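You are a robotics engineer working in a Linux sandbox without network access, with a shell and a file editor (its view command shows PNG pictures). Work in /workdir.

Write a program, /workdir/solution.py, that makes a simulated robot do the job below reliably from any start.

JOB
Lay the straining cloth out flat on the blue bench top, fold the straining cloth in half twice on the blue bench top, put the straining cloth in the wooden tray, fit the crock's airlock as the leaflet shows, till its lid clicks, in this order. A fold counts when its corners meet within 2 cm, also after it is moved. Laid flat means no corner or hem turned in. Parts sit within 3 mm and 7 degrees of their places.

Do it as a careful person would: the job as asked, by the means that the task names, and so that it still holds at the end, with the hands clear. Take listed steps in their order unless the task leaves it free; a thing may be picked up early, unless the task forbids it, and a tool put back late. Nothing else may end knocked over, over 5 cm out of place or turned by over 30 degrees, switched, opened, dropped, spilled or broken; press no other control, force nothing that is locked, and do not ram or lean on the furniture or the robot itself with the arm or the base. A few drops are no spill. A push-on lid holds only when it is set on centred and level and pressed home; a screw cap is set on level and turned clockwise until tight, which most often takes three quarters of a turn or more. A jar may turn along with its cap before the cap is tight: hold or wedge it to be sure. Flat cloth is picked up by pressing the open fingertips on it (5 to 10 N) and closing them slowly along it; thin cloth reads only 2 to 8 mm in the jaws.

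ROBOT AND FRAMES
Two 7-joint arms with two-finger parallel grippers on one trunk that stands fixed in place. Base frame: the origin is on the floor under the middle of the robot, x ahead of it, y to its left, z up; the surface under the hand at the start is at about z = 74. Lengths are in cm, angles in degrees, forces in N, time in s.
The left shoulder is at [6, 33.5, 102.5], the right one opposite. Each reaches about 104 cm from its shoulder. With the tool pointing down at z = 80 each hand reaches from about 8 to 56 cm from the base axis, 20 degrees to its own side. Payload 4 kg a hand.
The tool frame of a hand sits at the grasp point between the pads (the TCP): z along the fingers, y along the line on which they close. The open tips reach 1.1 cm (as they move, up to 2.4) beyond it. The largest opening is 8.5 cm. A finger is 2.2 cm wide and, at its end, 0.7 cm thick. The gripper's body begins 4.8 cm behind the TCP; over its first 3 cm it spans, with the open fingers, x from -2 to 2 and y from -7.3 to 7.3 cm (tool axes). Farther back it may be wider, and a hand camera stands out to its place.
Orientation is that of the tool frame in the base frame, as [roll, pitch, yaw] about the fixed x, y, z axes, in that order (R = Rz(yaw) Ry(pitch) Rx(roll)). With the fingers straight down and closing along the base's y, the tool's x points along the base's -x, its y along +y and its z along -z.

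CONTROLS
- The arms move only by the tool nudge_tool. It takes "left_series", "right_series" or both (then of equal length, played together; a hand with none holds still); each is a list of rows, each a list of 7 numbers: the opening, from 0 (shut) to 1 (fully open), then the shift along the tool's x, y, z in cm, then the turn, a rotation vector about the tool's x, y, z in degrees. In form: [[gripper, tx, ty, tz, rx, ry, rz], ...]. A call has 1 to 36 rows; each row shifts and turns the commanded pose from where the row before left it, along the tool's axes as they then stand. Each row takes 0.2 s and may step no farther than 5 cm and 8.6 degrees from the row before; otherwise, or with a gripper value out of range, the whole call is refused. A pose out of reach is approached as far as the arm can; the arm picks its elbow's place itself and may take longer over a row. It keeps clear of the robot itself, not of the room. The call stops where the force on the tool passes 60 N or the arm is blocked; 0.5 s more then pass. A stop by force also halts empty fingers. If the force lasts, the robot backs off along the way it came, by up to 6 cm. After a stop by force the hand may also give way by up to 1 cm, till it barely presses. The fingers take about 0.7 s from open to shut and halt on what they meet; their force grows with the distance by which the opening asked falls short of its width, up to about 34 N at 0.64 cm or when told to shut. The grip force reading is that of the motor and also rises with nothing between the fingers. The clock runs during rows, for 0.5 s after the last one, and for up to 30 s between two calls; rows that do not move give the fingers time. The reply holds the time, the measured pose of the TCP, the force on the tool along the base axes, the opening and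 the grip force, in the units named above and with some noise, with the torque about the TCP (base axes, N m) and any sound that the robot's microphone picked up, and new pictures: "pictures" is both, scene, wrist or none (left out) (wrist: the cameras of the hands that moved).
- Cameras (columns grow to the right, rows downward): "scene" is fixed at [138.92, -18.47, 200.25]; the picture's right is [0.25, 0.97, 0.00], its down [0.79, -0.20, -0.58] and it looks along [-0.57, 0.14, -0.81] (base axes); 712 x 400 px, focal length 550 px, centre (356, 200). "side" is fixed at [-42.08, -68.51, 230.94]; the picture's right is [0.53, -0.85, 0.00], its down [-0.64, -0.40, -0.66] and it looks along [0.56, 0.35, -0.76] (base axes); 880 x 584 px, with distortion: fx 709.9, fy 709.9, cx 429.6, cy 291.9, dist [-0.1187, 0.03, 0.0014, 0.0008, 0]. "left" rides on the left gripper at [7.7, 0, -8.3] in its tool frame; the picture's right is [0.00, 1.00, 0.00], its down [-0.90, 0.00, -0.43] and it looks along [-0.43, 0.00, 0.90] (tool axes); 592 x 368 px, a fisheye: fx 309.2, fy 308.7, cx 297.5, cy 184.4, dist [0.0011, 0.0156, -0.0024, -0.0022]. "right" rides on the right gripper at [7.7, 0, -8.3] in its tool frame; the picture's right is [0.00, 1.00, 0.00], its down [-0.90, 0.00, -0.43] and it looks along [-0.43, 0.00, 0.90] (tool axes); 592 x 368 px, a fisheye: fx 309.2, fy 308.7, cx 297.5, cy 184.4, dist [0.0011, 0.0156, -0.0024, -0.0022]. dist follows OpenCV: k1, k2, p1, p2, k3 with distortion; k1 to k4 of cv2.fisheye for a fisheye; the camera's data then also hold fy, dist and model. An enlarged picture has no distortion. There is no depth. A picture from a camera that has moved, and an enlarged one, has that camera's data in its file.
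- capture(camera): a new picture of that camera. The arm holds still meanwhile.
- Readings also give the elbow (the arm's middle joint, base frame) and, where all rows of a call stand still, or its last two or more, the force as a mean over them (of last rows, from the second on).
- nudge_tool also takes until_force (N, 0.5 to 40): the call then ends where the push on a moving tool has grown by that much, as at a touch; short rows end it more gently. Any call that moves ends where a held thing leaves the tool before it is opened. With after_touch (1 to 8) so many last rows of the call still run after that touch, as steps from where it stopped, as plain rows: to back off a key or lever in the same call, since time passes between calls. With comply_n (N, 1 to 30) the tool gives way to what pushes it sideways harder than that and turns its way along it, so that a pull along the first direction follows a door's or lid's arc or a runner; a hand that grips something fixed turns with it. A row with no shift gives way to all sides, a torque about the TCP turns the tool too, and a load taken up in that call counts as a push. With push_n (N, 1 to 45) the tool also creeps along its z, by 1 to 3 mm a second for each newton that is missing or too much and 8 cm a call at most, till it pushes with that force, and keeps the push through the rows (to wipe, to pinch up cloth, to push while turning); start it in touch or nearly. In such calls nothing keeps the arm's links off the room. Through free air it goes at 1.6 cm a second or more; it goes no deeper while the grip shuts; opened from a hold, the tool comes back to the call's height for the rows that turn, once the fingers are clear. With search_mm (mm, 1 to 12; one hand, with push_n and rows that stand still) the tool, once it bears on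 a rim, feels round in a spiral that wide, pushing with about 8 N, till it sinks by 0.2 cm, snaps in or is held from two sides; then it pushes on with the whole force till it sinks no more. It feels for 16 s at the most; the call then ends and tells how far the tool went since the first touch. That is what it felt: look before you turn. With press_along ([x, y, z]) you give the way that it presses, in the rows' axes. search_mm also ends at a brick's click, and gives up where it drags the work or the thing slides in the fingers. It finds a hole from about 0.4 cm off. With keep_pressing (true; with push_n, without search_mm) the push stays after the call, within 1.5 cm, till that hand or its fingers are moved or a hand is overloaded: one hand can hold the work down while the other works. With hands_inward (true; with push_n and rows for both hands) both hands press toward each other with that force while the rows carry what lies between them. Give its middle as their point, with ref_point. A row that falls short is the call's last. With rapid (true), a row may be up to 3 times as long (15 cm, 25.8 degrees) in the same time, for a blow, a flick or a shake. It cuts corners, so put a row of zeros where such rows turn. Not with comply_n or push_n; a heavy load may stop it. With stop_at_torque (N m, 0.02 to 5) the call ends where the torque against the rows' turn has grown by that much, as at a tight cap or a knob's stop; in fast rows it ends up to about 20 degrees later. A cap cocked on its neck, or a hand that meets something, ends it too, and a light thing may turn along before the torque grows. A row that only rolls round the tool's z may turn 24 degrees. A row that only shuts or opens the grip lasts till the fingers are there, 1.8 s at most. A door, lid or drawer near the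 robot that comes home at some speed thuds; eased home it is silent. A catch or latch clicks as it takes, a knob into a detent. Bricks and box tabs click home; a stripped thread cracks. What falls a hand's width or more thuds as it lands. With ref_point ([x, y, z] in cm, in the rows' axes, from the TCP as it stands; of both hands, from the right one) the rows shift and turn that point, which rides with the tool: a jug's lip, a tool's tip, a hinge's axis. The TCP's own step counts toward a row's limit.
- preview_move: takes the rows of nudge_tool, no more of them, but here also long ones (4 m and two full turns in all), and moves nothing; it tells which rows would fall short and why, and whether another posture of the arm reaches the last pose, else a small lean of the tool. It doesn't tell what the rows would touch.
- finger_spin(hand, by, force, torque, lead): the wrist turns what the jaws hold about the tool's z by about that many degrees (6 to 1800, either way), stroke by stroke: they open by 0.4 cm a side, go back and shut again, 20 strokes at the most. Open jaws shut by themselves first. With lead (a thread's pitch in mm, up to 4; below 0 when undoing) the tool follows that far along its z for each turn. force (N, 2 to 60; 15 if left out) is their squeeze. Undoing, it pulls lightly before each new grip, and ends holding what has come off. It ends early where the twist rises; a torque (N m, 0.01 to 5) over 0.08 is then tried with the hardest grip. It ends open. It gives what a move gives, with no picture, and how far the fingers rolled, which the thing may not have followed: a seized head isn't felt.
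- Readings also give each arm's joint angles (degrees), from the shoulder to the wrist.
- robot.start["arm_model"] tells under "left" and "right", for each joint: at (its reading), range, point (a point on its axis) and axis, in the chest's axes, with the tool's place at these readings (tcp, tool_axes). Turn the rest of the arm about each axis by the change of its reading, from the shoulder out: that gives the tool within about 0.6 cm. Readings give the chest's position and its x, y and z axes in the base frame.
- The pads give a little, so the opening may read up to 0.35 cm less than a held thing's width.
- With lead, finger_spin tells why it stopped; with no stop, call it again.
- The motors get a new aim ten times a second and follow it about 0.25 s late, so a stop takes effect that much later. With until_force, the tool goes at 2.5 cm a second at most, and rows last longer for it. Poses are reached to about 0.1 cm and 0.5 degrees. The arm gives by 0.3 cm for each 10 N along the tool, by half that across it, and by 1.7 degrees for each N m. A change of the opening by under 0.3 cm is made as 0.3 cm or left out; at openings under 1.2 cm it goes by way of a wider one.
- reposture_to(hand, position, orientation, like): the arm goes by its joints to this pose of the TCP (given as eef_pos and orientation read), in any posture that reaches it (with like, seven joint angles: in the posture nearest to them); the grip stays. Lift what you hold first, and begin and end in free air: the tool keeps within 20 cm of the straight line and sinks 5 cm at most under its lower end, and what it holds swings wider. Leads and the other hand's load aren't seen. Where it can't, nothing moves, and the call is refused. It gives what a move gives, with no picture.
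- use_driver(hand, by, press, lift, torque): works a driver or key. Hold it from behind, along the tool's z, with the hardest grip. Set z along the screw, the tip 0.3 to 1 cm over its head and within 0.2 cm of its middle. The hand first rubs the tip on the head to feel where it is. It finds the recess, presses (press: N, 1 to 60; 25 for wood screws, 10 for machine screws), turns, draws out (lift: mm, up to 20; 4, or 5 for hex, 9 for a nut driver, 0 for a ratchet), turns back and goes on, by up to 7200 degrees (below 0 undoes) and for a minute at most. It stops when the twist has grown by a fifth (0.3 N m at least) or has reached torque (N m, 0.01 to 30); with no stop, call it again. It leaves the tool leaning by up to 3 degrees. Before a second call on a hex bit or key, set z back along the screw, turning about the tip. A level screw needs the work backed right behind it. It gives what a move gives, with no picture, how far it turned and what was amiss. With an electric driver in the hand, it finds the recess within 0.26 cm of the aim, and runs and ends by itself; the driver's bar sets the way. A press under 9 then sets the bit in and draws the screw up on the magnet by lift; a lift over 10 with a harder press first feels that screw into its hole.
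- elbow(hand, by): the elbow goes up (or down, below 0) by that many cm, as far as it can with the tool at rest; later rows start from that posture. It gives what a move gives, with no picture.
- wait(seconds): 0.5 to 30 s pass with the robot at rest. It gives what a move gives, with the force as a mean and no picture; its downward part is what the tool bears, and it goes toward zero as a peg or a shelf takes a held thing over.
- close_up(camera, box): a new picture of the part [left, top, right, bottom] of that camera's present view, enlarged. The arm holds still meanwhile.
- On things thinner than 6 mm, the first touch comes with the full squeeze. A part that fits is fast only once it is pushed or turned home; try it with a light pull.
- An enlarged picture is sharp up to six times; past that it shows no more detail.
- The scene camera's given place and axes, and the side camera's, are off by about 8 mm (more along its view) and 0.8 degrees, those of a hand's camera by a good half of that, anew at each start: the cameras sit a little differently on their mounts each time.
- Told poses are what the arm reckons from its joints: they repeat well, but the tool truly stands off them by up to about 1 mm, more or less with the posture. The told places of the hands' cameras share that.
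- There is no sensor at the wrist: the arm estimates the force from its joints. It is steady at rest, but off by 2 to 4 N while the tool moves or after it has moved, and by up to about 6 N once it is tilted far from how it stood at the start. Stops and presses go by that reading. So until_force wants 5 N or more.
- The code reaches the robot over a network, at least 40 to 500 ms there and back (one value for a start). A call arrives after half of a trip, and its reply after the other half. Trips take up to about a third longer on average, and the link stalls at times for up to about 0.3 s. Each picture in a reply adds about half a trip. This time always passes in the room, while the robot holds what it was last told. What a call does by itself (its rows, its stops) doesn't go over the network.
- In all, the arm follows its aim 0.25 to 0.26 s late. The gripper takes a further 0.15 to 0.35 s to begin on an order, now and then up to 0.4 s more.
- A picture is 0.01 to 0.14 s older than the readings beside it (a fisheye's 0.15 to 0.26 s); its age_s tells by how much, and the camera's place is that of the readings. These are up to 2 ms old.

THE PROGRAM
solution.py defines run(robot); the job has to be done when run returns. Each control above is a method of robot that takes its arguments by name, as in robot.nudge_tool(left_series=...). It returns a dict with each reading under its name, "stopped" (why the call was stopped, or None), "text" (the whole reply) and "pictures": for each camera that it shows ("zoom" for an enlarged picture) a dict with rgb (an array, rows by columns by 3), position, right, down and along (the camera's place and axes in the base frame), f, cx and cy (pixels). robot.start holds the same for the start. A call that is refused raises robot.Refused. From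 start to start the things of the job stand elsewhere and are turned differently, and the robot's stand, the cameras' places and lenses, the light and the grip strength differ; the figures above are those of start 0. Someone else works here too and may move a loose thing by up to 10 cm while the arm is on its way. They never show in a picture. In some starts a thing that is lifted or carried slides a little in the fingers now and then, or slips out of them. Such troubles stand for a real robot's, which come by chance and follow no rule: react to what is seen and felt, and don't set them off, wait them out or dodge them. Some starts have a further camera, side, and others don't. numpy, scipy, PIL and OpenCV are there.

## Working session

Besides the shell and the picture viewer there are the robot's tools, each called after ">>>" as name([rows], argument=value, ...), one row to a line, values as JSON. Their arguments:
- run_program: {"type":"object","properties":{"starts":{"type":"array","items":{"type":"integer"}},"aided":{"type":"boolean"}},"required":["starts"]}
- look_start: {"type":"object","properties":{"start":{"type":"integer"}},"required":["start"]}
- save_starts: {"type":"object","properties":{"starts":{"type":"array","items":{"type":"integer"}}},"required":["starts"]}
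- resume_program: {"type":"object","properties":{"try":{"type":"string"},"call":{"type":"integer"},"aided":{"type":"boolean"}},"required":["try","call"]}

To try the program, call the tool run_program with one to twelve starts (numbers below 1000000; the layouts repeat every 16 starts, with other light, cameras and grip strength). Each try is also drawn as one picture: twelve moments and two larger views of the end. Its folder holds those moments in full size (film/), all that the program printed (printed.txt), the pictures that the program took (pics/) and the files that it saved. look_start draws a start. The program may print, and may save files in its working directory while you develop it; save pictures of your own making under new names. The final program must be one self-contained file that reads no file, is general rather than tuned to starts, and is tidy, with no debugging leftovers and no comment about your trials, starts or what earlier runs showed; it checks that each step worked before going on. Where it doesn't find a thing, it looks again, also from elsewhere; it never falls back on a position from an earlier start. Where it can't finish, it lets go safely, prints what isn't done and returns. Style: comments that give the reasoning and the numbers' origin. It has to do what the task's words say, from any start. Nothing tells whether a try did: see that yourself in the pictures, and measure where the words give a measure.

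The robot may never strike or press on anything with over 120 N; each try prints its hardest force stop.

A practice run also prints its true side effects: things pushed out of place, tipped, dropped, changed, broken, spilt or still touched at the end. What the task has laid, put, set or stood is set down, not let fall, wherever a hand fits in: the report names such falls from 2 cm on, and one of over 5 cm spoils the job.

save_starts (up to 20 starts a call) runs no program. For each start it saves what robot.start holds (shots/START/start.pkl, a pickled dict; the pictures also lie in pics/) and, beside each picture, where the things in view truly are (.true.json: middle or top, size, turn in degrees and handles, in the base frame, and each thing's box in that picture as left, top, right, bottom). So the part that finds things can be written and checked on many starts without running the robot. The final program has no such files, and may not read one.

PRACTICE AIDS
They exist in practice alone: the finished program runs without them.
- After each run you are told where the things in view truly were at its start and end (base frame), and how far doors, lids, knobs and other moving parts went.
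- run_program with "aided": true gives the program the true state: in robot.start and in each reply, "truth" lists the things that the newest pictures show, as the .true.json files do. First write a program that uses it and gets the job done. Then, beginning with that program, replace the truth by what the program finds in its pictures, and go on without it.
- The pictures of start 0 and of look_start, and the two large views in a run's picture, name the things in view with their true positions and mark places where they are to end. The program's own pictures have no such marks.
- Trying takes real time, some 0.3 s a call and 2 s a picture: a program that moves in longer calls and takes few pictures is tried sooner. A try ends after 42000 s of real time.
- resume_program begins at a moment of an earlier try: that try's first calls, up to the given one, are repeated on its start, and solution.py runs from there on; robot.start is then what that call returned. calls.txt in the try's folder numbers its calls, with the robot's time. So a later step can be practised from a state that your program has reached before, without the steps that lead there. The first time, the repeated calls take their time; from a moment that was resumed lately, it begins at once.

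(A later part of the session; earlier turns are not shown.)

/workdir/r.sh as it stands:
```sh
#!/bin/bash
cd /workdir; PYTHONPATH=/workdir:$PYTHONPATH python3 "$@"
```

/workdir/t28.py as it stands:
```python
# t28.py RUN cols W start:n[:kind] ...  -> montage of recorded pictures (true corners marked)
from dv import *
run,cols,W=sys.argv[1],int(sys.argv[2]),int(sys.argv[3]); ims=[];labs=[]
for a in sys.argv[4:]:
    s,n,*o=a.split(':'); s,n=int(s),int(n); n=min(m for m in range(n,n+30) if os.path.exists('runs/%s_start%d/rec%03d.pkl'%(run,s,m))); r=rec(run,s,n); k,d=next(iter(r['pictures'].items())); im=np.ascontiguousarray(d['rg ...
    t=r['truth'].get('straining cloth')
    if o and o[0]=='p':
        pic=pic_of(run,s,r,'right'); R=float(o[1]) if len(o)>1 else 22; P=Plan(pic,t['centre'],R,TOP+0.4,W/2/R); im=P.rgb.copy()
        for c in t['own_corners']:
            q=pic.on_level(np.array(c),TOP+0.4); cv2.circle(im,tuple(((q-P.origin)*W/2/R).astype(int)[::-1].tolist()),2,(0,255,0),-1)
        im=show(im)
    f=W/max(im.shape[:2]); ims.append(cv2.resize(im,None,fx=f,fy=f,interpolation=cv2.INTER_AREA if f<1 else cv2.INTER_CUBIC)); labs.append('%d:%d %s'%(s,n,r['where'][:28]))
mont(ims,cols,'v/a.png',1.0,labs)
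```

```bash
cd /workdir; ./r.sh t32.py 020 3 11 5 0 4 14 51 55 | cut -c1-260; cat mock2.py
```

```text
3 170 s<fold l tip [73.1 -3.7  1.1] dip 58 ahead 3 [-0.1 -2.7]>[ 0.2 -0.0 -2.7] free[ 1.0  3.0  0.2]
3 170 s<fold r tip [ 73.6 -32.2   1.0] dip 58 ahead 3 [ 0.8 -2.5]>[ 1.1 -0.0 -2.4] free[-0.0  2.2  1.9]
3 218 s<fold l tip [69.0 -6.8  1.5] dip 58 ahead -2 [ 1.1 -3.3]>[ 1.6  0.1 -3.1] free[ 0.6  4.1  0.7] [ 0.7 -3.1]>[ 0.6 -0.0 -3.1] free[ 0.3  3.8  0.9]
3 275 n_tray l tip [78.9 -7.1  2.2] dip 56 ahead 15 [-0.8 -4.1]>[-0.5  0.1 -4.0] free[ 2.1  5.5  0.9] [ 0.2 -4.1]>[ 0.5 -0.0 -3.9] free[ 0.7  5.6  1.4] [-0.5 -4.0]>[-0.6 -0.2 -3.9] free[ 1.4  5.4  1.7] [-0.8 -3.7]>[-0.5  0.2 -3.7] free[ 2.0  5.3  0.7]
11 110 s<fold l tip [ 68.0 -16.9   1.0] dip 58 ahead 3 [-0.6 -2.0]>[-0.5  0.1 -2.0] free[ 1.6  2.0  0.7]
11 110 s<fold r tip [ 67.1 -45.9   0.9] dip 58 ahead -0 [ 0.3 -2.8]>[ 0.4 -0.0 -2.8] free[ 0.8  3.0  0.2]
11 162 s<fold l tip [ 63.5 -17.3   1.5] dip 57 ahead -4 [-0.1 -2.0]>[-0.4 -0.0 -2.1] free[ 1.0  2.8  0.7] [ 0.3 -2.8]>[ 0.6 -0.0 -2.8] free[ 1.0  3.6  0.3]
11 217 n_tray l tip [ 73.9 -18.5   2.3] dip 56 ahead 15 [-1.0 -2.8]>[-0.7  0.2 -2.8] free[ 2.1  5.3  0.6] [-1.0 -3.3]>[-1.2 -0.1 -3.2] free[ 1.4  4.9  1.3] [-0.7 -3.7]>[-0.5 -0.0 -3.5] free[ 0.8  5.6  1.5] [-1.2 -3.1]>[-1.1  0.0 -3.1] free[ 1.9  5.5  1.3]
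5 154 s<fold l tip [68.7 -2.7  1.1] dip 58 ahead -4 [-0.3 -2.9]>[-0.0 -0.0 -2.9] free[ 1.6  2.4  0.7]
5 154 s<fold r tip [ 68.2 -36.4   0.9] dip 58 ahead -4 [ 0.2 -2.6]>[ 0.2  0.1 -2.7] free[ 0.9  2.6  0.3]
5 210 s<fold l tip [73.7 -4.5  1.4] dip 58 ahead 5 [ 0.3 -1.5]>[ 0.4  0.0 -1.5] free[-0.3  1.8  1.3] [ 1.7 -3.1]>[ 1.8  0.1 -2.9] free[ 0.5  3.2  1.6]
5 268 n_tray l tip [76.7 -2.2  2.2] dip 57 ahead 8 [ 0.2 -2.2]>[ 0.3  0.1 -2.1] free[ 1.3  3.4  0.8] [-0.9 -4.1]>[-0.4  0.2 -4.1] free[ 1.9  5.3  0.9] [-0.7 -3.8]>[-1.0 -0.2 -3.7] free[ 1.5  4.9  1.5] [-0.4 -3.7]>[-0.3  0.0 -3.7] free[ 1.3  4.8  1.4]
0 153 s<fold l tip [68.6 -8.2  0.9] dip 58 ahead -2 [ 0.4 -2.6]>[ 0.4 -0.1 -2.6] free[ 1.4  2.2  0.5]
0 153 s<fold r tip [ 67.9 -42.0   1.0] dip 58 ahead -2 [-0.0 -3.2]>[ 0.2  0.0 -3.2] free[ 1.1  2.8  0.2]
0 203 s<fold l tip [ 73.5 -12.4   1.5] dip 58 ahead 8 [ 0.8 -3.1]>[ 1.2 -0.1 -3.1] free[ 0.7  4.0  0.4] [ 0.4 -2.9]>[ 0.1 -0.1 -3.0] free[ 0.4  4.0  0.6]
0 259 n_tray l tip [ 75.4 -11.6   2.3] dip 57 ahead 11 [-0.6 -3.8]>[-0.9 -0.3 -3.8] free[ 1.0  5.1  2.3] [-0.5 -3.9]>[-0.2 -0.2 -3.8] free[ 0.7  5.2  2.2] [-0.6 -3.6]>[-0.5 -0.0 -3.6] free[ 1.4  5.1  1.7] [-0.7 -3.3]>[-0.6  0.0 -3.5] free[ 2.7  4.7  1.3]
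4 110 s<fold l tip [73.8 -3.3  1.4] dip 58 ahead 3 [ 0.1 -3.2]>[ 0.2  0.1 -3.2] free[ 1.0  3.4  0.1]
4 110 s<fold r tip [ 73.5 -31.8   1.2] dip 58 ahead 1 [ 0.8 -2.7]>[ 1.1 -0.0 -2.8] free[ 0.9  2.5  0.9]
4 162 s<fold l tip [68.4 -3.0  1.2] dip 58 ahead -3 [ 1.3 -3.3]>[ 1.2 -0.0 -3.2] free[-0.1  3.8  1.2] [ 0.8 -3.3]>[ 1.0  0.1 -3.2] free[ 0.6  3.6  1.1]
4 220 n_tray l tip [78.6 -2.6  2.2] dip 56 ahead 12 [-1.2 -3.2]>[-0.9  0.2 -3.2] free[ 2.9  5.2  0.5] [ 0.5 -4.2]>[ 0.4 -0.2 -4.2] free[ 1.4  5.7  2.1] [ 0.6 -3.9]>[ 0.8 -0.0 -3.9] free[ 1.0  5.8  2.1] [-0.6 -4.0]>[-0.4  0.1 -4.1] free[ 2.5  5.6  0.6]
14 160 s<fold l tip [ 73.4 -11.3   1.2] dip 58 ahead 8 [-0.9 -3.1]>[-0.8 -0.0 -3.1] free[ 2.2  2.3  0.1]
14 160 s<fold r tip [ 72.6 -45.1   1.0] dip 58 ahead 8 [-0.6 -2.9]>[-0.3 -0.0 -2.9] free[ 2.0  2.5  1.1]
14 215 s<fold l tip [ 78.8 -15.9   1.9] dip 55 ahead 22 [ 1.2 -3.5]>[ 1.5 -0.0 -3.4] free[ 0.7  4.8  0.5] [ 0.8 -2.2]>[ 0.8 -0.0 -2.1] free[-0.0  3.1  1.2]
14 276 n_tray l tip [80.1 -7.3  2.3] dip 56 ahead 17 [-0.6 -4.2]>[-0.3  0.0 -4.3] free[-1.0  5.2  5.3] [ 0.5 -3.2]>[ 0.9  0.1 -3.2] free[-0.9  5.2  3.7] [ 1.3 -2.9]>[ 1.3 -0.1 -2.8] free[-2.0  4.6  3.2] [-0.2 -3.4]>[ 0.0 -0.1 -3.3] free[-1.2  4.6  4.5]
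51 142 s<fold l tip [72.5 -3.1  1.0] dip 58 ahead 1 [ 0.3 -3.1]>[ 0.6 -0.1 -3.2] free[ 1.2  2.8  0.4]
51 142 s<fold r tip [ 73.3 -31.9   1.1] dip 58 ahead 1 [ 0.2 -2.6]>[ 0.5 -0.0 -2.6] free[ 1.1  2.6  0.4]
51 189 s<fold l tip [68.3 -6.2  1.2] dip 58 ahead -4 [ 0.9 -3.2]>[ 1.2 -0.0 -3.2] free[-0.7  3.0  2.5] [ 1.2 -3.1]>[ 1.2 -0.1 -3.2] free[-0.7  3.0  2.8]
51 242 n_tray l tip [78.5 -7.7  1.9] dip 57 ahead 15 [-1.4 -2.2]>[-1.4  0.1 -2.1] free[ 2.2  3.7  1.0] [-0.4 -3.6]>[-0.3 -0.1 -3.5] free[ 0.9  4.8  2.7] [-0.3 -3.9]>[-0.5 -0.2 -3.8] free[ 0.9  4.8  3.3] [-1.6 -2.9]>[-1.4  0.2 -2.9] free[ 2.0  4.9  1.2]
55 101 s<fold l tip [ 78.7   6.0   1.0] dip 58 ahead 8 [-0.4 -2.9]>[-0.1 -0.1 -2.9] free[ 1.3  2.5  0.1]
55 101 s<fold r tip [ 78.5 -22.4   1.1] dip 58 ahead 8 [ 0.3 -3.2]>[ 0.6  0.0 -3.2] free[ 1.0  2.9  1.2]
55 149 s<fold l tip [ 74.2   2.7   1.3] dip 58 ahead 1 [ 0.4 -3.0]>[ 0.1 -0.0 -3.0] free[ 1.9  3.3  1.2] [ 0.7 -3.2]>[ 1.0 -0.0 -3.2] free[ 1.5  3.8  1.0]
55 202 n_tray l tip [ 83.8   2.3   2.3] dip 56 ahead 18 [-1.2 -3.7]>[-0.5  0.1 -3.7] free[ 2.2  5.1  0.5] [-0.7 -1.9]>[-0.9 -0.2 -2.0] free[ 1.3  3.0  2.7] [-0.7 -2.1]>[-0.6 -0.1 -2.0] free[ 1.4  3.3  2.3] [-1.0 -3.8]>[-0.4 -0.1 -3.7] free[ 2.2  4.8  1.9]
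import sys,pickle,json,types,collections
from dv import *
import kin,t4,builtins
import dv; G=dv.__dict__
G["peek"]=G["note"]=G["wrists"]=G["_cloth"]=lambda *a:None; G["corner_near"]=lambda p,g,*a:g
NAMES={'crock':'cider crock','ring':'green neck ring','lid':'red airlock lid','block':'drilled block','bung':'rubber bung','cup':'airlock cup','float':'yellow float'}
LIM=np.array([175,126,175,145,175,117,175])
def where():
    f=sys._getframe(2); n=[]
    while f and f.f_code.co_name!='run':
        if f.f_code.co_name not in('play','go','go_warily','aim','<lambda>','g'): n.append(f.f_code.co_name)
        f=f.f_back
    return n[0] if n else 'run'
class Mock:
    class Refused(Exception): pass
    def __init__(s,i):
        s.T=pickle.load(open('/tmp/layouts.pkl','rb'))[i]; s.start=pickle.load(open('shots/%d/start.pkl'%i,'rb')); s.st=dict(s.start,stopped=None,text='snap'); s.bad=collections.defaultdict(float); s.times=collections.defaultdict(float)
        s.q={h:np.array(s.start[h+'_joint angles']) for h in HANDS}; tb=s.T['blue bench top_top']['top']; s.bench=Bench(tb[0]-34.8,tb[1]-62.8,tb[1]+62.8)
        s.things={n:np.array(s.T[m]['centre'][:2]) for n,m in NAMES.items()}; s.solid=0.3; s.site=None; s.name=None; s.lane=0; s.lanes=[]
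    def flag(s,k,v):
        if v>0: s.bad[k]=max(s.bad[k],round(float(v),1))
    def nudge_tool(s,**k):
        json.dumps(k); w=where(); hs=[h for h in HANDS if h+'_series' in k]; n=len(k[hs[0]+'_series']); assert 0<n<=36
        if w=='insert' and 'until_force' in k: pass
        cur={h:Way(np.array(s.st[h+'_eef_pos']),Rot.from_euler('xyz',s.st[h+'_orientation'],degrees=True).as_matrix(),s.st[h+'_finger_gap']) for h in HANDS}
        s.st['stopped']=None
        if w=='pinch_pass' and 'until_force' in k: n=max(1,n-3); s.st['stopped']='touch'
        for j in range(n):
            for h in hs:
                r=k[h+'_series'][j]; assert 0<=r[0]<=1 and np.linalg.norm(r[1:4])<=5 and np.linalg.norm(r[4:])<=8.6,r
                c=cur[h]; cur[h]=c=Way(c.p+c.R@r[1:4],c.R@Rot.from_rotvec(r[4:],degrees=True).as_matrix(),r[0]*8.5)
                q0=s.q[h]; s.q[h]=t4.ik(h,q0,c.p,c.R); e=distance(kin.fk(h,s.q[h])[0],c.p)*3
                s.flag((w,h,'ik'),e-1); s.flag((w,h,'jump'),abs(s.q[h]-q0).max()-45)
                for a in range(7): s.flag((w,h,'j%d'%(a+1)),abs(s.q[h][a])-LIM[a])
                if s.site and s.site.tray and w not in('insert','seat_home','push'):
                    s.flag((w,h,'things'),0.7-clearance(c,posts_of({a:b for a,b in s.site.things.items() if a!=s.name})))
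                    if w!='move_tray': s.flag((w,h,'tray'),0.2-clearance(c,tray_posts(s.site.tray)))
                    if os.environ.get('T') and w!='move_tray' and clearance(c,tray_posts(s.site.tray))<0.2:
                        C,r=hand_balls(c); Pp=np.array(tray_posts(s.site.tray)); d=np.hypot(np.maximum(0,distance(C[:,None,:2],Pp[None,:,:2])-1.2),np.maximum(0,C[:,None,2]-TRAY_TOP))-r[:,None]; b=d.min(1).argmin()
                        builtins.print(w,h,'ball',b,(C[b]-np.r_[s.site.tray.centre,TRAY_TOP]).round(1),r[b],d.min().round(1))
                C,r=hand_balls(c); C,r=C[[3,4,8,9]+list(range(10,18))],r[[3,4,8,9]+list(range(10,18))]
                dx,dz=s.bench.edge-C[:,0],C[:,2]-TOP
                s.flag((w,h,'bench'),0.1-(np.where((dx>0)&(dz>0),np.hypot(dx,dz),np.maximum(dx,dz))-r).min())
                P=kin.fk(h,s.q[h])[2]; s.flag((w,h,'wall'),P[3:,1].max()+3-s.bench.left)
                s.flag((w,h,'trunk'),16-np.hypot(*P[5,:2]))
            s.flag((w,'hands'),1-arms_apart(arm_balls('left',cur['left']),arm_balls('right',cur['right'])))
        for h in hs:
            s.st[h+'_eef_pos']=list(cur[h].p); s.st[h+'_orientation']=list(Rot.from_matrix(cur[h].R).as_euler('xyz',degrees=True)); s.st[h+'_joint angles']=list(s.q[h])
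            solid={'move_tray':0.75}.get(w,0.3) if s.name is None else width_of(PARTS[s.name])
            s.st[h+'_finger_gap']=max(solid,cur[h].gap); s.st[h+'_gripper_force']=22
        if os.environ.get('V'): builtins.print('%-16s'%w,*['%s %s p%s ey%.0f'%(h[0],s.q[h].round().astype(int).tolist(),cur[h].p.round().astype(int).tolist(),kin.fk(h,s.q[h])[2][3,1]) for h in hs])
        dt=n*0.2+0.75; s.st['time']+=dt; s.times[w]+=dt; assert s.st['time']<1200,s.out[:5]; return dict(s.st)
    def reposture_to(s,hand,position,orientation,like):
        s.flag(('reposture',hand,str(s.q[hand].round())),1); s.q[hand]=kin.ik(hand,like,np.array(position),downward(),40)[0]
        s.st[hand+'_eef_pos']=position; s.st[hand+'_orientation']=orientation; s.st[hand+'_joint angles']=list(s.q[hand]); return dict(s.st)
    def elbow(s,hand,by):
        s.q[hand]=t4.elbow_up(hand,s.q[hand]); s.st[hand+'_joint angles']=list(s.q[hand]); s.st['time']+=2; s.times['elbow']+=2; return dict(s.st)
    def capture(s,camera): s.st['time']+=0.6; return s.start
    def close_up(s,camera,box): s.st['time']+=0.6; return {'pictures':{'zoom':s.start['pictures'][camera]}}
class FakeCloth:
    def __init__(s,centre,size,angle=0,open=1,gaps=(0,0,0,0)):
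        s.centre=np.array(centre,float); s.size=np.array(size,float); s.angle=angle; s.open=open; s.gaps=np.array(gaps,float); s.mask=np.zeros((2,2),bool); s.points=np.zeros((2,2,2)); s.plan=s
        s.corners=s.centre+spun(np.array([(-1,1),(-1,-1),(1,-1),(1,1)])*s.size/2,angle)
        s.rim=np.concatenate([np.linspace(s.corners[k-1],s.corners[k],100) for k in range(4)])
    def at(s,m,p): return (abs(spun(p-s.centre,-s.angle))<s.size/2).all(-1)*1.0
    def outline(s,sizes):
        c=s.corners.copy(); tips=np.array([p+unit(s.centre-p)*g for p,g in zip(c,s.gaps)]); return Outline(c,s.angle,s.size,tips,s.gaps,0)
    def front(s,depth): return s.outline(0)
    def hem_ends(s): return [(s.centre+(3,8),np.array([0,1.])),(s.centre+(-2,-8),np.array([0,-1.]))]
def trial(i,deep):
    M=Mock(i); b=M.bench; e=b.edge; t=M.T['wooden tray_top']; tray=Tray(np.array(t['top'][:2]),wrap(t['yaw'],90),np.array([26.5,26.5]))
    heap=FakeCloth(M.T['straining cloth']['centre'][:2],(17,19),0,0.24)
    G['find_bench']=lambda p:b; G['find_tray']=lambda p,_:M.site.tray if M.site else tray; G['edge_near']=lambda *a:e
    G['find_things']=lambda p,b,known=(),skip=():{a:c for a,c in M.things.items() if a not in skip}
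    Eyes.calibrate=lambda s,h:s.plain[h][1:]
    Site.cloth_in=lambda s,*a:(setattr(M,'site',s),M.cloth)[1]; M.cloth=heap
    D,W=(LENGTH,WIDTH) if deep else (WIDTH,LENGTH)
    def seq(lane):
        yield FakeCloth((e+22,lane),(D,W),10,0.6,(9,2,4,12))
        yield FakeCloth((e+22,lane),(W,D),-5,0.7,(2,9,12,4))
        yield FakeCloth((e+22,lane),(D,W),-5,0.8,(3,3,9,9))
        yield FakeCloth((e+22,lane),(D,W),4,0.9,(1,1,3,3))
        yield FakeCloth((e+D/2+1.5,lane),(D,W),0,1,(1.3,1.3,1.3,1.3))
        yield FakeCloth((e+D/2+1.5,lane),(D,W))
    def hook(name,after,before=None):
        f=getattr(ClothWork,name+'0',getattr(ClothWork,name)); setattr(ClothWork,name+'0',f)
        def g(s,*a,**k):
            r=f(s,*a,**k); after(s,r,*a); return r
        g.__name__=name; setattr(ClothWork,name,g)
    def chosen(s,r,*a):
        M.lanes.append(round(s.lane-b.left+62.8)); M.lane=s.lane
        if not hasattr(M,'seq'): M.seq=seq(s.lane)
    def nxt(s,r,*a): M.cloth=next(M.seq)
    def slid(s,r,spots,pivot,target,turn):
        c=M.cloth; size,ang=c.size,c.angle+turn
        if abs(ang)>45: size,ang=size[::-1],wrap(ang,90)
        M.cloth=FakeCloth(target+spun(c.centre-pivot,turn),size,ang,c.open,c.gaps)
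    def let(s,r,*a):
        if sys._getframe(2).f_code.co_name=='fold':
            c=M.cloth; M.cloth=FakeCloth(c.centre+spun((c.size[0]/4,0),c.angle),c.size*(0.5,1),c.angle)
    hook('turn_back',lambda s,r,o,k:k==3 and nxt(s,r)); hook('choose_lane',chosen); hook('pinch_pass',nxt); hook('face_pass',nxt); hook('slide',slid); hook('let_go_of_faces',let)
    ClothWork.check_in_tray=lambda *a:None
    def locate(s,guess,edges,reach,rise=0,axis=UP,**k):
        s.eyes.enlarged('left',guess,4); return Circle(guess,axis,0.2 if guess[2]<82 and abs(M.axes[M.name][2])<0.5 else 0.9)
    Airlock.locate=locate
    rng=np.random.default_rng(i); M.axes={n:UP for n in PARTS}
    if M.T['airlock cup']['tilt']>45: M.axes['cup']=np.r_[heading(-6) if i==2 else unit(M.things['float']-M.things['cup']),0]
    if os.environ.get('FALL'):
        for n in ('bung','cup','float','lid'): M.axes[n]=np.r_[heading(rng.uniform(0,360)),0]
    G['lying']=lambda plan,name:(np.r_[M.things[name],plan.z],M.axes[name]*(1 if name in('cup','bung') else rng.choice([-1,1])))
    G['upside_down']=lambda p,c,name:M.axes[name][2]<-0.5
    t0=getattr(Airlock,'t0',Airlock.shift_part); Airlock.t0=t0
    def g(s,name,middle,axis,R0,xy,R1):
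        r=t0(s,name,middle,axis,R0,xy,R1); M.axes[name]=R1@R0.T@M.axes[name]; M.things[name]=xy; return r
    Airlock.shift_part=g
    l0=getattr(Airlock,'l0',Airlock.lying_cup_grip); Airlock.l0=l0
    def g(s,*a):
        r=l0(s,*a); M.out.append(('cup cost',round(r[0],1))); return r
    Airlock.lying_cup_grip=g
    f0=getattr(Airlock,'f0',Airlock.fit); Airlock.f0=f0
    def fit(s,name): M.name=name; f0(s,name)
    Airlock.fit=fit
    G['print']=lambda *a,**k:M.out.append(a); M.out=[]
    if os.environ.get('NOCLOTH'): G['put_cloth_away']=lambda *a:None
    run(M)
    import builtins
    builtins.print(i,'edge %.1f yb %.0f lane %.0f t %.0f'%(e,b.left-62.8,M.lane-b.left+62.8,M.st['time']),M.lanes[-5:],[o for o in M.out if o[0] not in('lane','sunk','MISSES','SIDES','FRONT','FAR')][:3],'\n    ',' '.join('%s=%s'%('.'.join(k),v) for k,v in M.bad.items()),flush=True)
    return M
if __name__=='__main__':
    from multiprocessing import Pool
    def one(a): 
        M=trial(*a); return dict(M.times)
    with Pool(os.cpu_count()) as p: r=p.map(one,[(i,int(sys.argv[1])) for i in (map(int,sys.argv[2:]) if sys.argv[2:] else range(15))])
    print({k:round(v) for k,v in r[0].items()})
```

```bash
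cd /workdir; cat t29.py; ./r.sh t29.py 020 | cut -c1-200 | tail -90
```

```text
from dv import *
import re,ast,kin
from scipy.spatial.distance import pdist
def tr(l):
    m=re.search(r'TRUE (\[\[.*?\]\])',l); return np.array(ast.literal_eval(m.group(1))) if m else None
def hands(l):
    o={}
    for h,p,F,J in re.findall(r'\| ([lr]) p(\[.*?\]) F(\[.*?\]) g\S+ J(\[.*?\])',l):
        hh='left' if h=='l' else 'right'; p,F,J=(np.array(ast.literal_eval(x),float) for x in (p,F,J)); R=kin.fk(hh,J)[1]
        tip=p+2.4*R[:,2]; o[h]=(tip,tip[2]-74-1.1*abs(R[2,0])-0.7*abs(R[2,1]),F,math.degrees(math.acos(-R[2,2])),R)
    return o
for d in sorted(sum([glob.glob('runs/%s_start*'%r) for r in sys.argv[1:]],[])):
    L=open(d+'/log.txt').read().split('\n'); S=[]; C0=None
    for i,l in enumerate(L):
        if l.startswith('  #') and ' slide<' in l and ' t' in l and '| l p' in l: S.append(l)
        if l.startswith('PEEK slid') and tr(l) is not None and C0 is not None and len(S)>=3:
            C=tr(l); H=[hands(x) for x in S]; k=max(j for j in range(len(H)) if H[j]['l'][1]>0.55 and j<len(H)-1); a,b,e=H[k],H[k+1],H[-2]
            d0,d1=np.sort(pdist(C0)),np.sort(pdist(C)); n=1 if d0[0]>8 else 2 if d0[2]>8 else 4
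            if n>1:
                i0=np.argsort(pdist(C0))[:2 if n==2 else 6]; ch=abs(pdist(C)-pdist(C0))[i0].max()
                print(d[5:].ljust(12),S[0].split()[0],S[0].split()[2].split('<')[1][:7],'n',n,'change %.1f'%ch,' | '.join('%s F0 %2d; h %.2f F %2d lean %2d%s'%(h,a[h][2][2],e[h][1],e[h][2][2],e[h][3],' (mid h %.2f F %2d)'%(b[h][1],b[h][2][2]) if b is not e else ' '*18) for h in 'lr'),'span %.1f -> %.1f'%(distance(a['l'][0][:2],a['r'][0][:2]),distance(e['l'][0][:2],e['r'][0][:2])))
        if l.startswith('PEEK slid'): S=[]
        if tr(l) is not None: C0=tr(l)
020_start0   #158 quarter n 2 change 0.1 l F0  0; h -0.00 F  7 lean 20 (mid h -0.01 F  7) | r F0  1; h -0.08 F  5 lean 17 (mid h 0.09 F  5) span 29.9 -> 30.9
020_start0   #166 slide_n n 2 change 0.0 l F0 -1; h -0.04 F  9 lean 29 (mid h 0.47 F -1) | r F0  3; h -0.03 F  8 lean 30 (mid h 0.56 F  2) span 8.1 -> 6.6
020_start0   #208 quarter n 4 change 0.1 l F0  0; h 0.21 F  6 lean 11 (mid h 0.40 F  0) | r F0  1; h 0.22 F  7 lean  9 (mid h 0.51 F  1) span 14.3 -> 13.7
020_start0   #216 slide_n n 4 change 0.7 l F0  0; h 0.11 F  9 lean 20 (mid h 0.49 F  0) | r F0  2; h 0.20 F  9 lean 20 (mid h 0.59 F  2) span 10.2 -> 9.5
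020_start11  #115 quarter n 2 change 0.2 l F0  0; h 0.07 F  5 lean 30 (mid h 0.50 F  0) | r F0  0; h -0.01 F  6 lean 27 (mid h 0.46 F  1) span 25.4 -> 27.2
020_start11  #123 slide_n n 2 change 0.0 l F0  0; h 0.10 F  8 lean 20 (mid h 0.39 F  0) | r F0 -1; h -0.01 F  7 lean 19 (mid h 0.70 F  2) span 10.2 -> 9.4
020_start11  #167 quarter n 4 change 0.3 l F0  1; h 0.41 F  7 lean 10                   | r F0  1; h 0.21 F  9 lean 10                   span 14.6 -> 13.8
020_start11  #174 slide_n n 4 change 0.3 l F0 -1; h 0.28 F  8 lean 30 (mid h 0.47 F  0) | r F0 -1; h 0.16 F 11 lean 30 (mid h 0.67 F  1) span 8.0 -> 6.9
020_start12  #153 quarter n 2 change 0.6 l F0  0; h 0.10 F  6 lean 19 (mid h 0.51 F -1) | r F0 -2; h 0.10 F  7 lean 19 (mid h 0.60 F -1) span 25.3 -> 27.1
020_start12  #161 slide_n n 2 change 0.1 l F0  0; h 0.10 F  6 lean 19 (mid h 0.50 F  2) | r F0  0; h 0.09 F 10 lean 19 (mid h 0.50 F  0) span 10.7 -> 9.9
020_start12  #205 quarter n 4 change 0.1 l F0  0; h 0.30 F  7 lean 10                   | r F0  2; h 0.21 F  6 lean 10                   span 14.1 -> 13.5
020_start12  #212 slide_n n 4 change 0.5 l F0  1; h 0.18 F  5 lean 30                   | r F0  0; h 0.18 F 11 lean 30                   span 7.7 -> 6.6
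020_start14  #165 quarter n 2 change 0.4 l F0  0; h 0.09 F  6 lean 19 (mid h 0.11 F  6) | r F0  1; h 0.11 F  6 lean 20 (mid h 0.08 F  6) span 29.2 -> 30.5
020_start14  #175 slide_n n 2 change 0.0 l F0  0; h 0.07 F  7 lean 29                   | r F0  0; h 0.07 F 10 lean 29                   span 7.6 -> 6.2
020_start14  #220 quarter n 4 change 0.4 l F0 -1; h 0.30 F  8 lean 10 (mid h 0.26 F  8) | r F0 -1; h 0.21 F  7 lean  9 (mid h 0.21 F  7) span 14.4 -> 13.4
020_start14  #229 slide_n n 4 change 0.1 l F0  1; h 0.20 F  8 lean 20 (mid h 0.50 F  0) | r F0 -2; h 0.17 F 10 lean 19 (mid h 0.50 F -1) span 11.0 -> 10.1
020_start2   #125 quarter n 2 change 0.2 l F0  0; h 0.01 F  6 lean 21 (mid h 0.10 F  6) | r F0  1; h 0.01 F  3 lean 18 (mid h 0.10 F  6) span 29.7 -> 30.8
020_start2   #135 slide_n n 2 change 4.3 l F0  2; h 0.06 F  7 lean 30                   | r F0 -1; h -0.04 F 13 lean 29                   span 8.1 -> 7.1
020_start2   #296 quarter n 2 change 0.1 l F0  2; h 0.09 F  7 lean 19 (mid h 0.11 F  4) | r F0  0; h 0.10 F  5 lean 19 (mid h 0.10 F  6) span 29.8 -> 31.0
020_start2   #304 slide_n n 2 change 0.1 l F0  3; h -0.03 F  6 lean 29                   | r F0  2; h -0.04 F 11 lean 30                   span 8.0 -> 6.7
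020_start3   #175 quarter n 2 change 0.3 l F0  0; h -0.00 F  7 lean 19                   | r F0 -1; h 0.16 F  6 lean 18                   span 25.9 -> 27.3
020_start3   #182 slide_n n 2 change 0.1 l F0  0; h 0.00 F  7 lean 20                   | r F0  0; h 0.10 F 10 lean 20                   span 10.7 -> 9.9
020_start3   #223 quarter n 4 change 0.3 l F0  1; h 0.21 F  8 lean 10                   | r F0  1; h 0.31 F  8 lean  9                   span 14.2 -> 13.9
020_start3   #230 slide_n n 4 change 0.8 l F0  1; h 0.16 F  7 lean 29                   | r F0  1; h 0.17 F 12 lean 30                   span 8.5 -> 7.6
020_start4   #115 quarter n 2 change 0.1 l F0 -1; h 0.11 F  7 lean 21 (mid h 0.10 F  3) | r F0  0; h 0.04 F  6 lean 19 (mid h 0.10 F  3) span 25.8 -> 27.2
020_start4   #125 slide_n n 2 change 0.0 l F0  0; h 0.09 F  8 lean 20                   | r F0  0; h 0.10 F  8 lean 20                   span 10.5 -> 9.6
020_start4   #167 quarter n 4 change 0.2 l F0 -1; h 0.31 F 12 lean 10                   | r F0  2; h 0.21 F  8 lean  9                   span 14.5 -> 13.7
020_start4   #176 slide_n n 4 change 0.3 l F0  0; h 0.18 F  7 lean 30                   | r F0  1; h 0.16 F 11 lean 30                   span 8.0 -> 6.8
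020_start5   #159 quarter n 2 change 1.7 l F0  3; h 0.10 F  7 lean 10 (mid h 0.10 F  9) | r F0  1; h -0.03 F  4 lean 13 (mid h 0.11 F  6) span 29.9 -> 30.8
020_start5   #172 slide_n n 2 change 0.0 l F0  1; h 0.07 F  5 lean 30                   | r F0  1; h -0.04 F 10 lean 29                   span 8.2 -> 6.6
020_start5   #215 quarter n 4 change 0.7 l F0  0; h 0.31 F  6 lean  9 (mid h 0.30 F  5) | r F0  1; h 0.21 F  7 lean  8 (mid h 0.19 F  7) span 14.1 -> 13.9
020_start5   #223 slide_n n 4 change 0.9 l F0  0; h 0.17 F  4 lean 30 (mid h 0.46 F  1) | r F0  0; h 0.06 F 10 lean 29 (mid h 0.56 F -1) span 9.1 -> 8.0
020_start51  #147 quarter n 2 change 0.1 l F0  3; h -0.00 F  7 lean 19 (mid h 0.49 F  2) | r F0  2; h 0.06 F  5 lean 18 (mid h 0.60 F  1) span 26.0 -> 27.4
020_start51  #154 slide_n n 2 change 0.1 l F0  1; h -0.01 F  8 lean 20 (mid h 0.49 F  2) | r F0  1; h -0.00 F  7 lean 19 (mid h 0.69 F  1) span 11.0 -> 10.3
020_start51  #194 quarter n 4 change 0.4 l F0  2; h 0.41 F  7 lean 10                   | r F0  1; h 0.21 F  8 lean 10                   span 14.3 -> 13.8
020_start51  #201 slide_n n 4 change 0.4 l F0  2; h 0.26 F  8 lean 30 (mid h 0.47 F  1) | r F0  2; h 0.16 F 11 lean 29 (mid h 0.67 F  2) span 8.6 -> 7.5
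020_start55  #106 quarter n 2 change 0.7 l F0 -1; h 0.10 F  6 lean 20                   | r F0  1; h 0.18 F  5 lean 25                   span 25.8 -> 27.0
020_start55  #113 slide_n n 2 change 0.1 l F0 -1; h 0.10 F 10 lean 20 (mid h 0.39 F  1) | r F0  1; h 0.10 F  3 lean 20 (mid h 0.69 F  2) span 10.6 -> 9.8
020_start55  #154 quarter n 4 change 0.5 l F0 -1; h 0.30 F  7 lean 10                   | r F0  0; h 0.22 F  8 lean  9                   span 14.4 -> 13.8
020_start55  #161 slide_n n 4 change 0.1 l F0  0; h 0.18 F  7 lean 30 (mid h 0.36 F  1) | r F0  3; h 0.16 F  8 lean 29 (mid h 0.46 F  2) span 7.9 -> 7.0
020_start7   #171 quarter n 2 change 4.8 l F0  1; h 0.10 F  7 lean 19                   | r F0  0; h -0.13 F  3 lean 25                   span 25.5 -> 27.6
020_start9   #158 quarter n 2 change 0.1 l F0  1; h 0.10 F  7 lean 20 (mid h 0.50 F  1) | r F0  1; h 0.11 F  5 lean 18 (mid h 0.50 F  0) span 30.1 -> 31.0
020_start9   #166 slide_n n 2 change 0.1 l F0  1; h 0.06 F  7 lean 30                   | r F0  1; h 0.04 F 10 lean 29                   span 9.0 -> 7.7
020_start9   #209 quarter n 4 change 0.3 l F0  0; h 0.21 F  7 lean  9                   | r F0  1; h 0.21 F  7 lean  9                   span 13.9 -> 13.8
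020_start9   #216 slide_n n 4 change 0.2 l F0  0; h 0.10 F 10 lean 20 (mid h 0.50 F  0) | r F0  0; h 0.19 F  8 lean 20 (mid h 0.50 F  0) span 10.4 -> 9.7
```

```bash
cd /workdir; for s in 3 4 51 55; do grep -B3 -A8 'PEEK down' runs/020_start$s/log.txt | grep -A11 draw_by_faces | tail -12 | grep ' t[0-9]' | cut -c1-260; echo; done; grep -n 'def tray_posts' -A10 src/d_find.py; grep -n 'def posts_of' -B14 -A6 src/d_find.py
```

```text
  #270 t543.8 draw_by_faces<put_in_tray<put_cloth_away | l p[78.3, -5.8, 78.1] F[0, -3, 2] g0.49/22 J[27, 71, 24, 46, -64, 51, -136] | r p[78.7, -18.1, 78.1] F[-2, 4, 8] g0.56/22 J[8, 72, 32, 45, -68, 73, -124]
  #272 t546.8 let_go_of_faces<put_in_tray<put_cloth_away | r p[77.7, -20.3, 82.3] F[0, 0, 0] g3.36/0 J[8, 67, 32, 48, -65, 75, -124]
  #274 t549.7 let_go_of_faces<put_in_tray<put_cloth_away | l p[77.7, -2.9, 81.9] F[0, 1, -1] g1.96/0 J[26, 66, 26, 50, -64, 54, -135]
  #276 t551.1 let_go_of_faces<put_in_tray<put_cloth_away | l p[77.8, -0.9, 91.9] F[0, 1, -1] g1.96/0 J[25, 59, 29, 47, -59, 63, -141] | r p[77.6, -22.4, 92.3] F[0, 0, -2] g3.36/0 J[6, 60, 34, 44, -64, 83, -128]
  #277 t556.0 rest<let_go_of_faces<put_in_tray | l p[48.9, 31.1, 101.9] F[1, -1, 0] g8.47/0 J[15, 18, 17, 90, -6, 72, 3] | r p[48.9, -31.1, 102.0] F[0, 1, -3] g8.50/0 J[19, 18, 22, 90, -7, 73, 5]

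  #215 t408.4 draw_by_faces<put_in_tray<put_cloth_away | l p[78.2, -1.3, 78.2] F[-1, -9, 3] g0.45/36 J[20, 71, 17, 45, -56, 55, -137] | r p[78.3, -12.4, 78.0] F[1, 4, 5] g0.45/36 J[10, 70, 21, 46, -59, 66, -129]
  #217 t411.5 let_go_of_faces<put_in_tray<put_cloth_away | r p[77.3, -14.9, 82.0] F[0, 0, 0] g3.44/0 J[9, 66, 22, 49, -56, 69, -130]
  #219 t414.5 let_go_of_faces<put_in_tray<put_cloth_away | l p[77.7, 1.9, 81.9] F[0, -2, -1] g2.00/0 J[19, 66, 19, 49, -56, 58, -137]
  #221 t416.2 let_go_of_faces<put_in_tray<put_cloth_away | l p[77.7, 3.9, 92.0] F[0, -2, -1] g2.00/0 J[18, 59, 21, 44, -52, 67, -143] | r p[77.3, -16.9, 92.1] F[0, -2, 0] g3.44/0 J[8, 60, 25, 42, -55, 79, -136]
  #222 t421.1 rest<let_go_of_faces<put_in_tray | l p[48.9, 31.1, 102.0] F[1, -1, 0] g8.51/0 J[8, 18, 8, 90, -3, 72, 0] | r p[48.8, -31.2, 101.8] F[0, 0, -1] g8.51/0 J[10, 18, 10, 90, -4, 72, 1]

  #237 t435.8 draw_by_faces<put_in_tray<put_cloth_away | l p[77.9, -6.4, 77.9] F[0, -3, 2] g0.55/25 J[28, 71, 24, 46, -64, 51, -137] | r p[78.6, -17.1, 78.3] F[0, 2, 6] g0.51/25 J[10, 74, 38, 42, -72, 77, -127]
  #239 t438.4 let_go_of_faces<put_in_tray<put_cloth_away | r p[77.5, -19.4, 82.4] F[1, 1, 0] g3.40/0 J[10, 69, 40, 46, -71, 80, -126]
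  #241 t441.1 let_go_of_faces<put_in_tray<put_cloth_away | l p[77.3, -3.6, 81.8] F[-1, 0, 1] g2.03/0 J[26, 66, 24, 51, -62, 53, -135]
  #243 t442.3 let_go_of_faces<put_in_tray<put_cloth_away | l p[77.3, -1.6, 91.8] F[-4, 0, -1] g2.03/0 J[25, 59, 27, 48, -58, 62, -142] | r p[77.3, -21.4, 92.4] F[0, 0, 0] g3.40/0 J[8, 60, 40, 47, -69, 84, -127]
  #244 t447.1 rest<let_go_of_faces<put_in_tray | l p[48.7, 31.4, 102.0] F[0, -1, 2] g8.51/0 J[14, 18, 16, 91, -5, 72, 3] | r p[48.8, -31.0, 102.1] F[2, -2, 0] g8.47/0 J[27, 19, 34, 91, -11, 73, 8]

  #336 t665.4 draw_by_faces<face_pass<lay_flat | l p[81.5, 7.1, 77.1] F[0, -2, -1] g0.17/24 J[14, 72, 18, 45, -59, 55, -128] | r p[81.1, -23.7, 77.1] F[-4, -1, 4] g0.17/24 J[-2, 71, 11, 44, -51, 63, -121]
  #338 t668.9 let_go_of_faces<face_pass<lay_flat | l p[80.8, 9.5, 81.2] F[1, 0, -1] g1.97/0 J[12, 67, 18, 48, -58, 58, -128] | r p[80.6, -26.0, 81.2] F[-1, -1, 3] g1.97/0 J[-4, 68, 12, 44, -49, 67, -122]
  #340 t670.6 let_go_of_faces<face_pass<lay_flat | l p[80.8, 11.5, 91.2] F[0, 0, -1] g1.97/0 J[11, 60, 20, 44, -54, 67, -134] | r p[80.4, -27.9, 91.3] F[-1, 0, 3] g1.97/0 J[-6, 59, 12, 46, -48, 70, -122]
  #341 t676.1 rest<let_go_of_faces<face_pass | l p[49.0, 31.0, 102.0] F[2, 1, -1] g8.53/0 J[8, 18, 7, 90, -2, 73, 0] | r p[48.7, -30.9, 101.9] F[-1, 1, 2] g8.53/0 J[0, 18, -4, 90, 2, 72, -4]
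  #342 t680.1 see_cloth<lay_flat<put_cloth_away | l p[49.0, 31.0, 102.0] F[1, 1, 0] g8.53/0 J[8, 18, 7, 90, -2, 73, 0] | r p[61.0, -23.5, 115.0] F[-2, -1, 3] g8.53/0 J[-14, 38, -26, 42, -9, 100, 81]

87:def tray_posts(tray):
88-    offsets = [offset for offset in grid(1, 0.2) if abs(offset).max() > 0.9]
89-    return [(*(tray.centre + spun(offset * (tray.size / 2 - 0.8), tray.angle)), 1.2, TRAY_TOP) for offset in offsets]
90-
91-
92-def posts_of(things):
93-    """Upright cylinders (x, y, radius, top) round the things; the cup may be standing or lying."""
94-    shapes = {'crock': [(5.75, 85), (3.5, 87), (2.0, NECK_TOP)], 'cup': [(2.0, 81), (4.0, 77.4)],
95-              'block': [(4.4, 77)], 'float': [(0.9, 78)]}
96-    return [(*xy, radius, top) for name, xy in things.items()
97-            for radius, top in shapes.get(name, [(LOOKS[name].radius, TOP + LOOKS[name].height)])]
78-                sides *= np.where(sides * (1, -1) > 0, (height - TRAY_TOP) / (height - TOP), 1)
79-                votes.append(np.interp(under + sides, line + 0.05, count).sum(1))
80-            votes = np.array(votes)
81-            if votes.max(1).sum() > best[0] and votes.max(1).min() > 12:
82-                best = (votes.max(1).sum(), Tray(middle + spun(shifts[votes.argmax(1)], angle), angle, size))
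83-    print('TRAYVOTES', round(float(best[0])))  #DEV
84-    return best[1] if best[0] > 35 else None
85-
86-
87-def tray_posts(tray):
88-    offsets = [offset for offset in grid(1, 0.2) if abs(offset).max() > 0.9]
89-    return [(*(tray.centre + spun(offset * (tray.size / 2 - 0.8), tray.angle)), 1.2, TRAY_TOP) for offset in offsets]
90-
91-
92:def posts_of(things):
93-    """Upright cylinders (x, y, radius, top) round the things; the cup may be standing or lying."""
94-    shapes = {'crock': [(5.75, 85), (3.5, 87), (2.0, NECK_TOP)], 'cup': [(2.0, 81), (4.0, 77.4)],
95-              'block': [(4.4, 77)], 'float': [(0.9, 78)]}
96-    return [(*xy, radius, top) for name, xy in things.items()
97-            for radius, top in shapes.get(name, [(LOOKS[name].radius, TOP + LOOKS[name].height)])]
98-
```

```bash
cd /workdir; for s in 12 9 51 5 0 3; do grep -B3 MISSES runs/020_start$s/log.txt | grep -E 'enlarged|MISSES' | cut -c1-80 | tr '\n' ' '; echo; done
```

```text
  #152 close_up enlarged<see_cloth<see MISSES [ 0.28 -2.48  0.19 -1.04] [1.34 1.08]   #204 close_up enlarged<see_cloth<see MISSES [ 1.86 -0.3 ] [0.82] 
  #157 close_up enlarged<see_cloth<see MISSES [0.61 0.25 1.06 1.89] [1.13 0.37]   #208 close_up enlarged<see_cloth<see MISSES [-0.24  1.1 ] [0.15] 
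  #146 close_up enlarged<see_cloth<see MISSES [0.47 0.76 0.32 0.92] [0.61 0.48]   #193 close_up enlarged<see_cloth<see MISSES [0.57 1.4 ] [1.14] 
  #158 close_up enlarged<see_cloth<see MISSES [0.68 0.41 0.32 0.44] [0.47 0.32]   #214 close_up enlarged<see_cloth<see MISSES [0.48 0.85] [0.82] 
  #157 close_up enlarged<see_cloth<see MISSES [0.74 0.69 0.53 0.69] [0.19 0.22]   #207 close_up enlarged<see_cloth<see MISSES [-0.    0.79] [1.04] 
  #174 close_up enlarged<see_cloth<see MISSES [0.35 0.71 0.07 1.23] [0.5  0.22]   #222 close_up enlarged<see_cloth<see MISSES [0.28 0.92] [0.97] 
```

```bash
cd /workdir; ./r.sh t28.py 020 4 480 12:152:p:20 9:157:p:20 3:174:p:20 14:164:p:20 12:204:p:13 9:208:p:13 51:193:p:13 5:214:p:13 12:262:p:14 51:247:p:14 4:225:p:14 11:223:p:14
```

```text
(no output)
```

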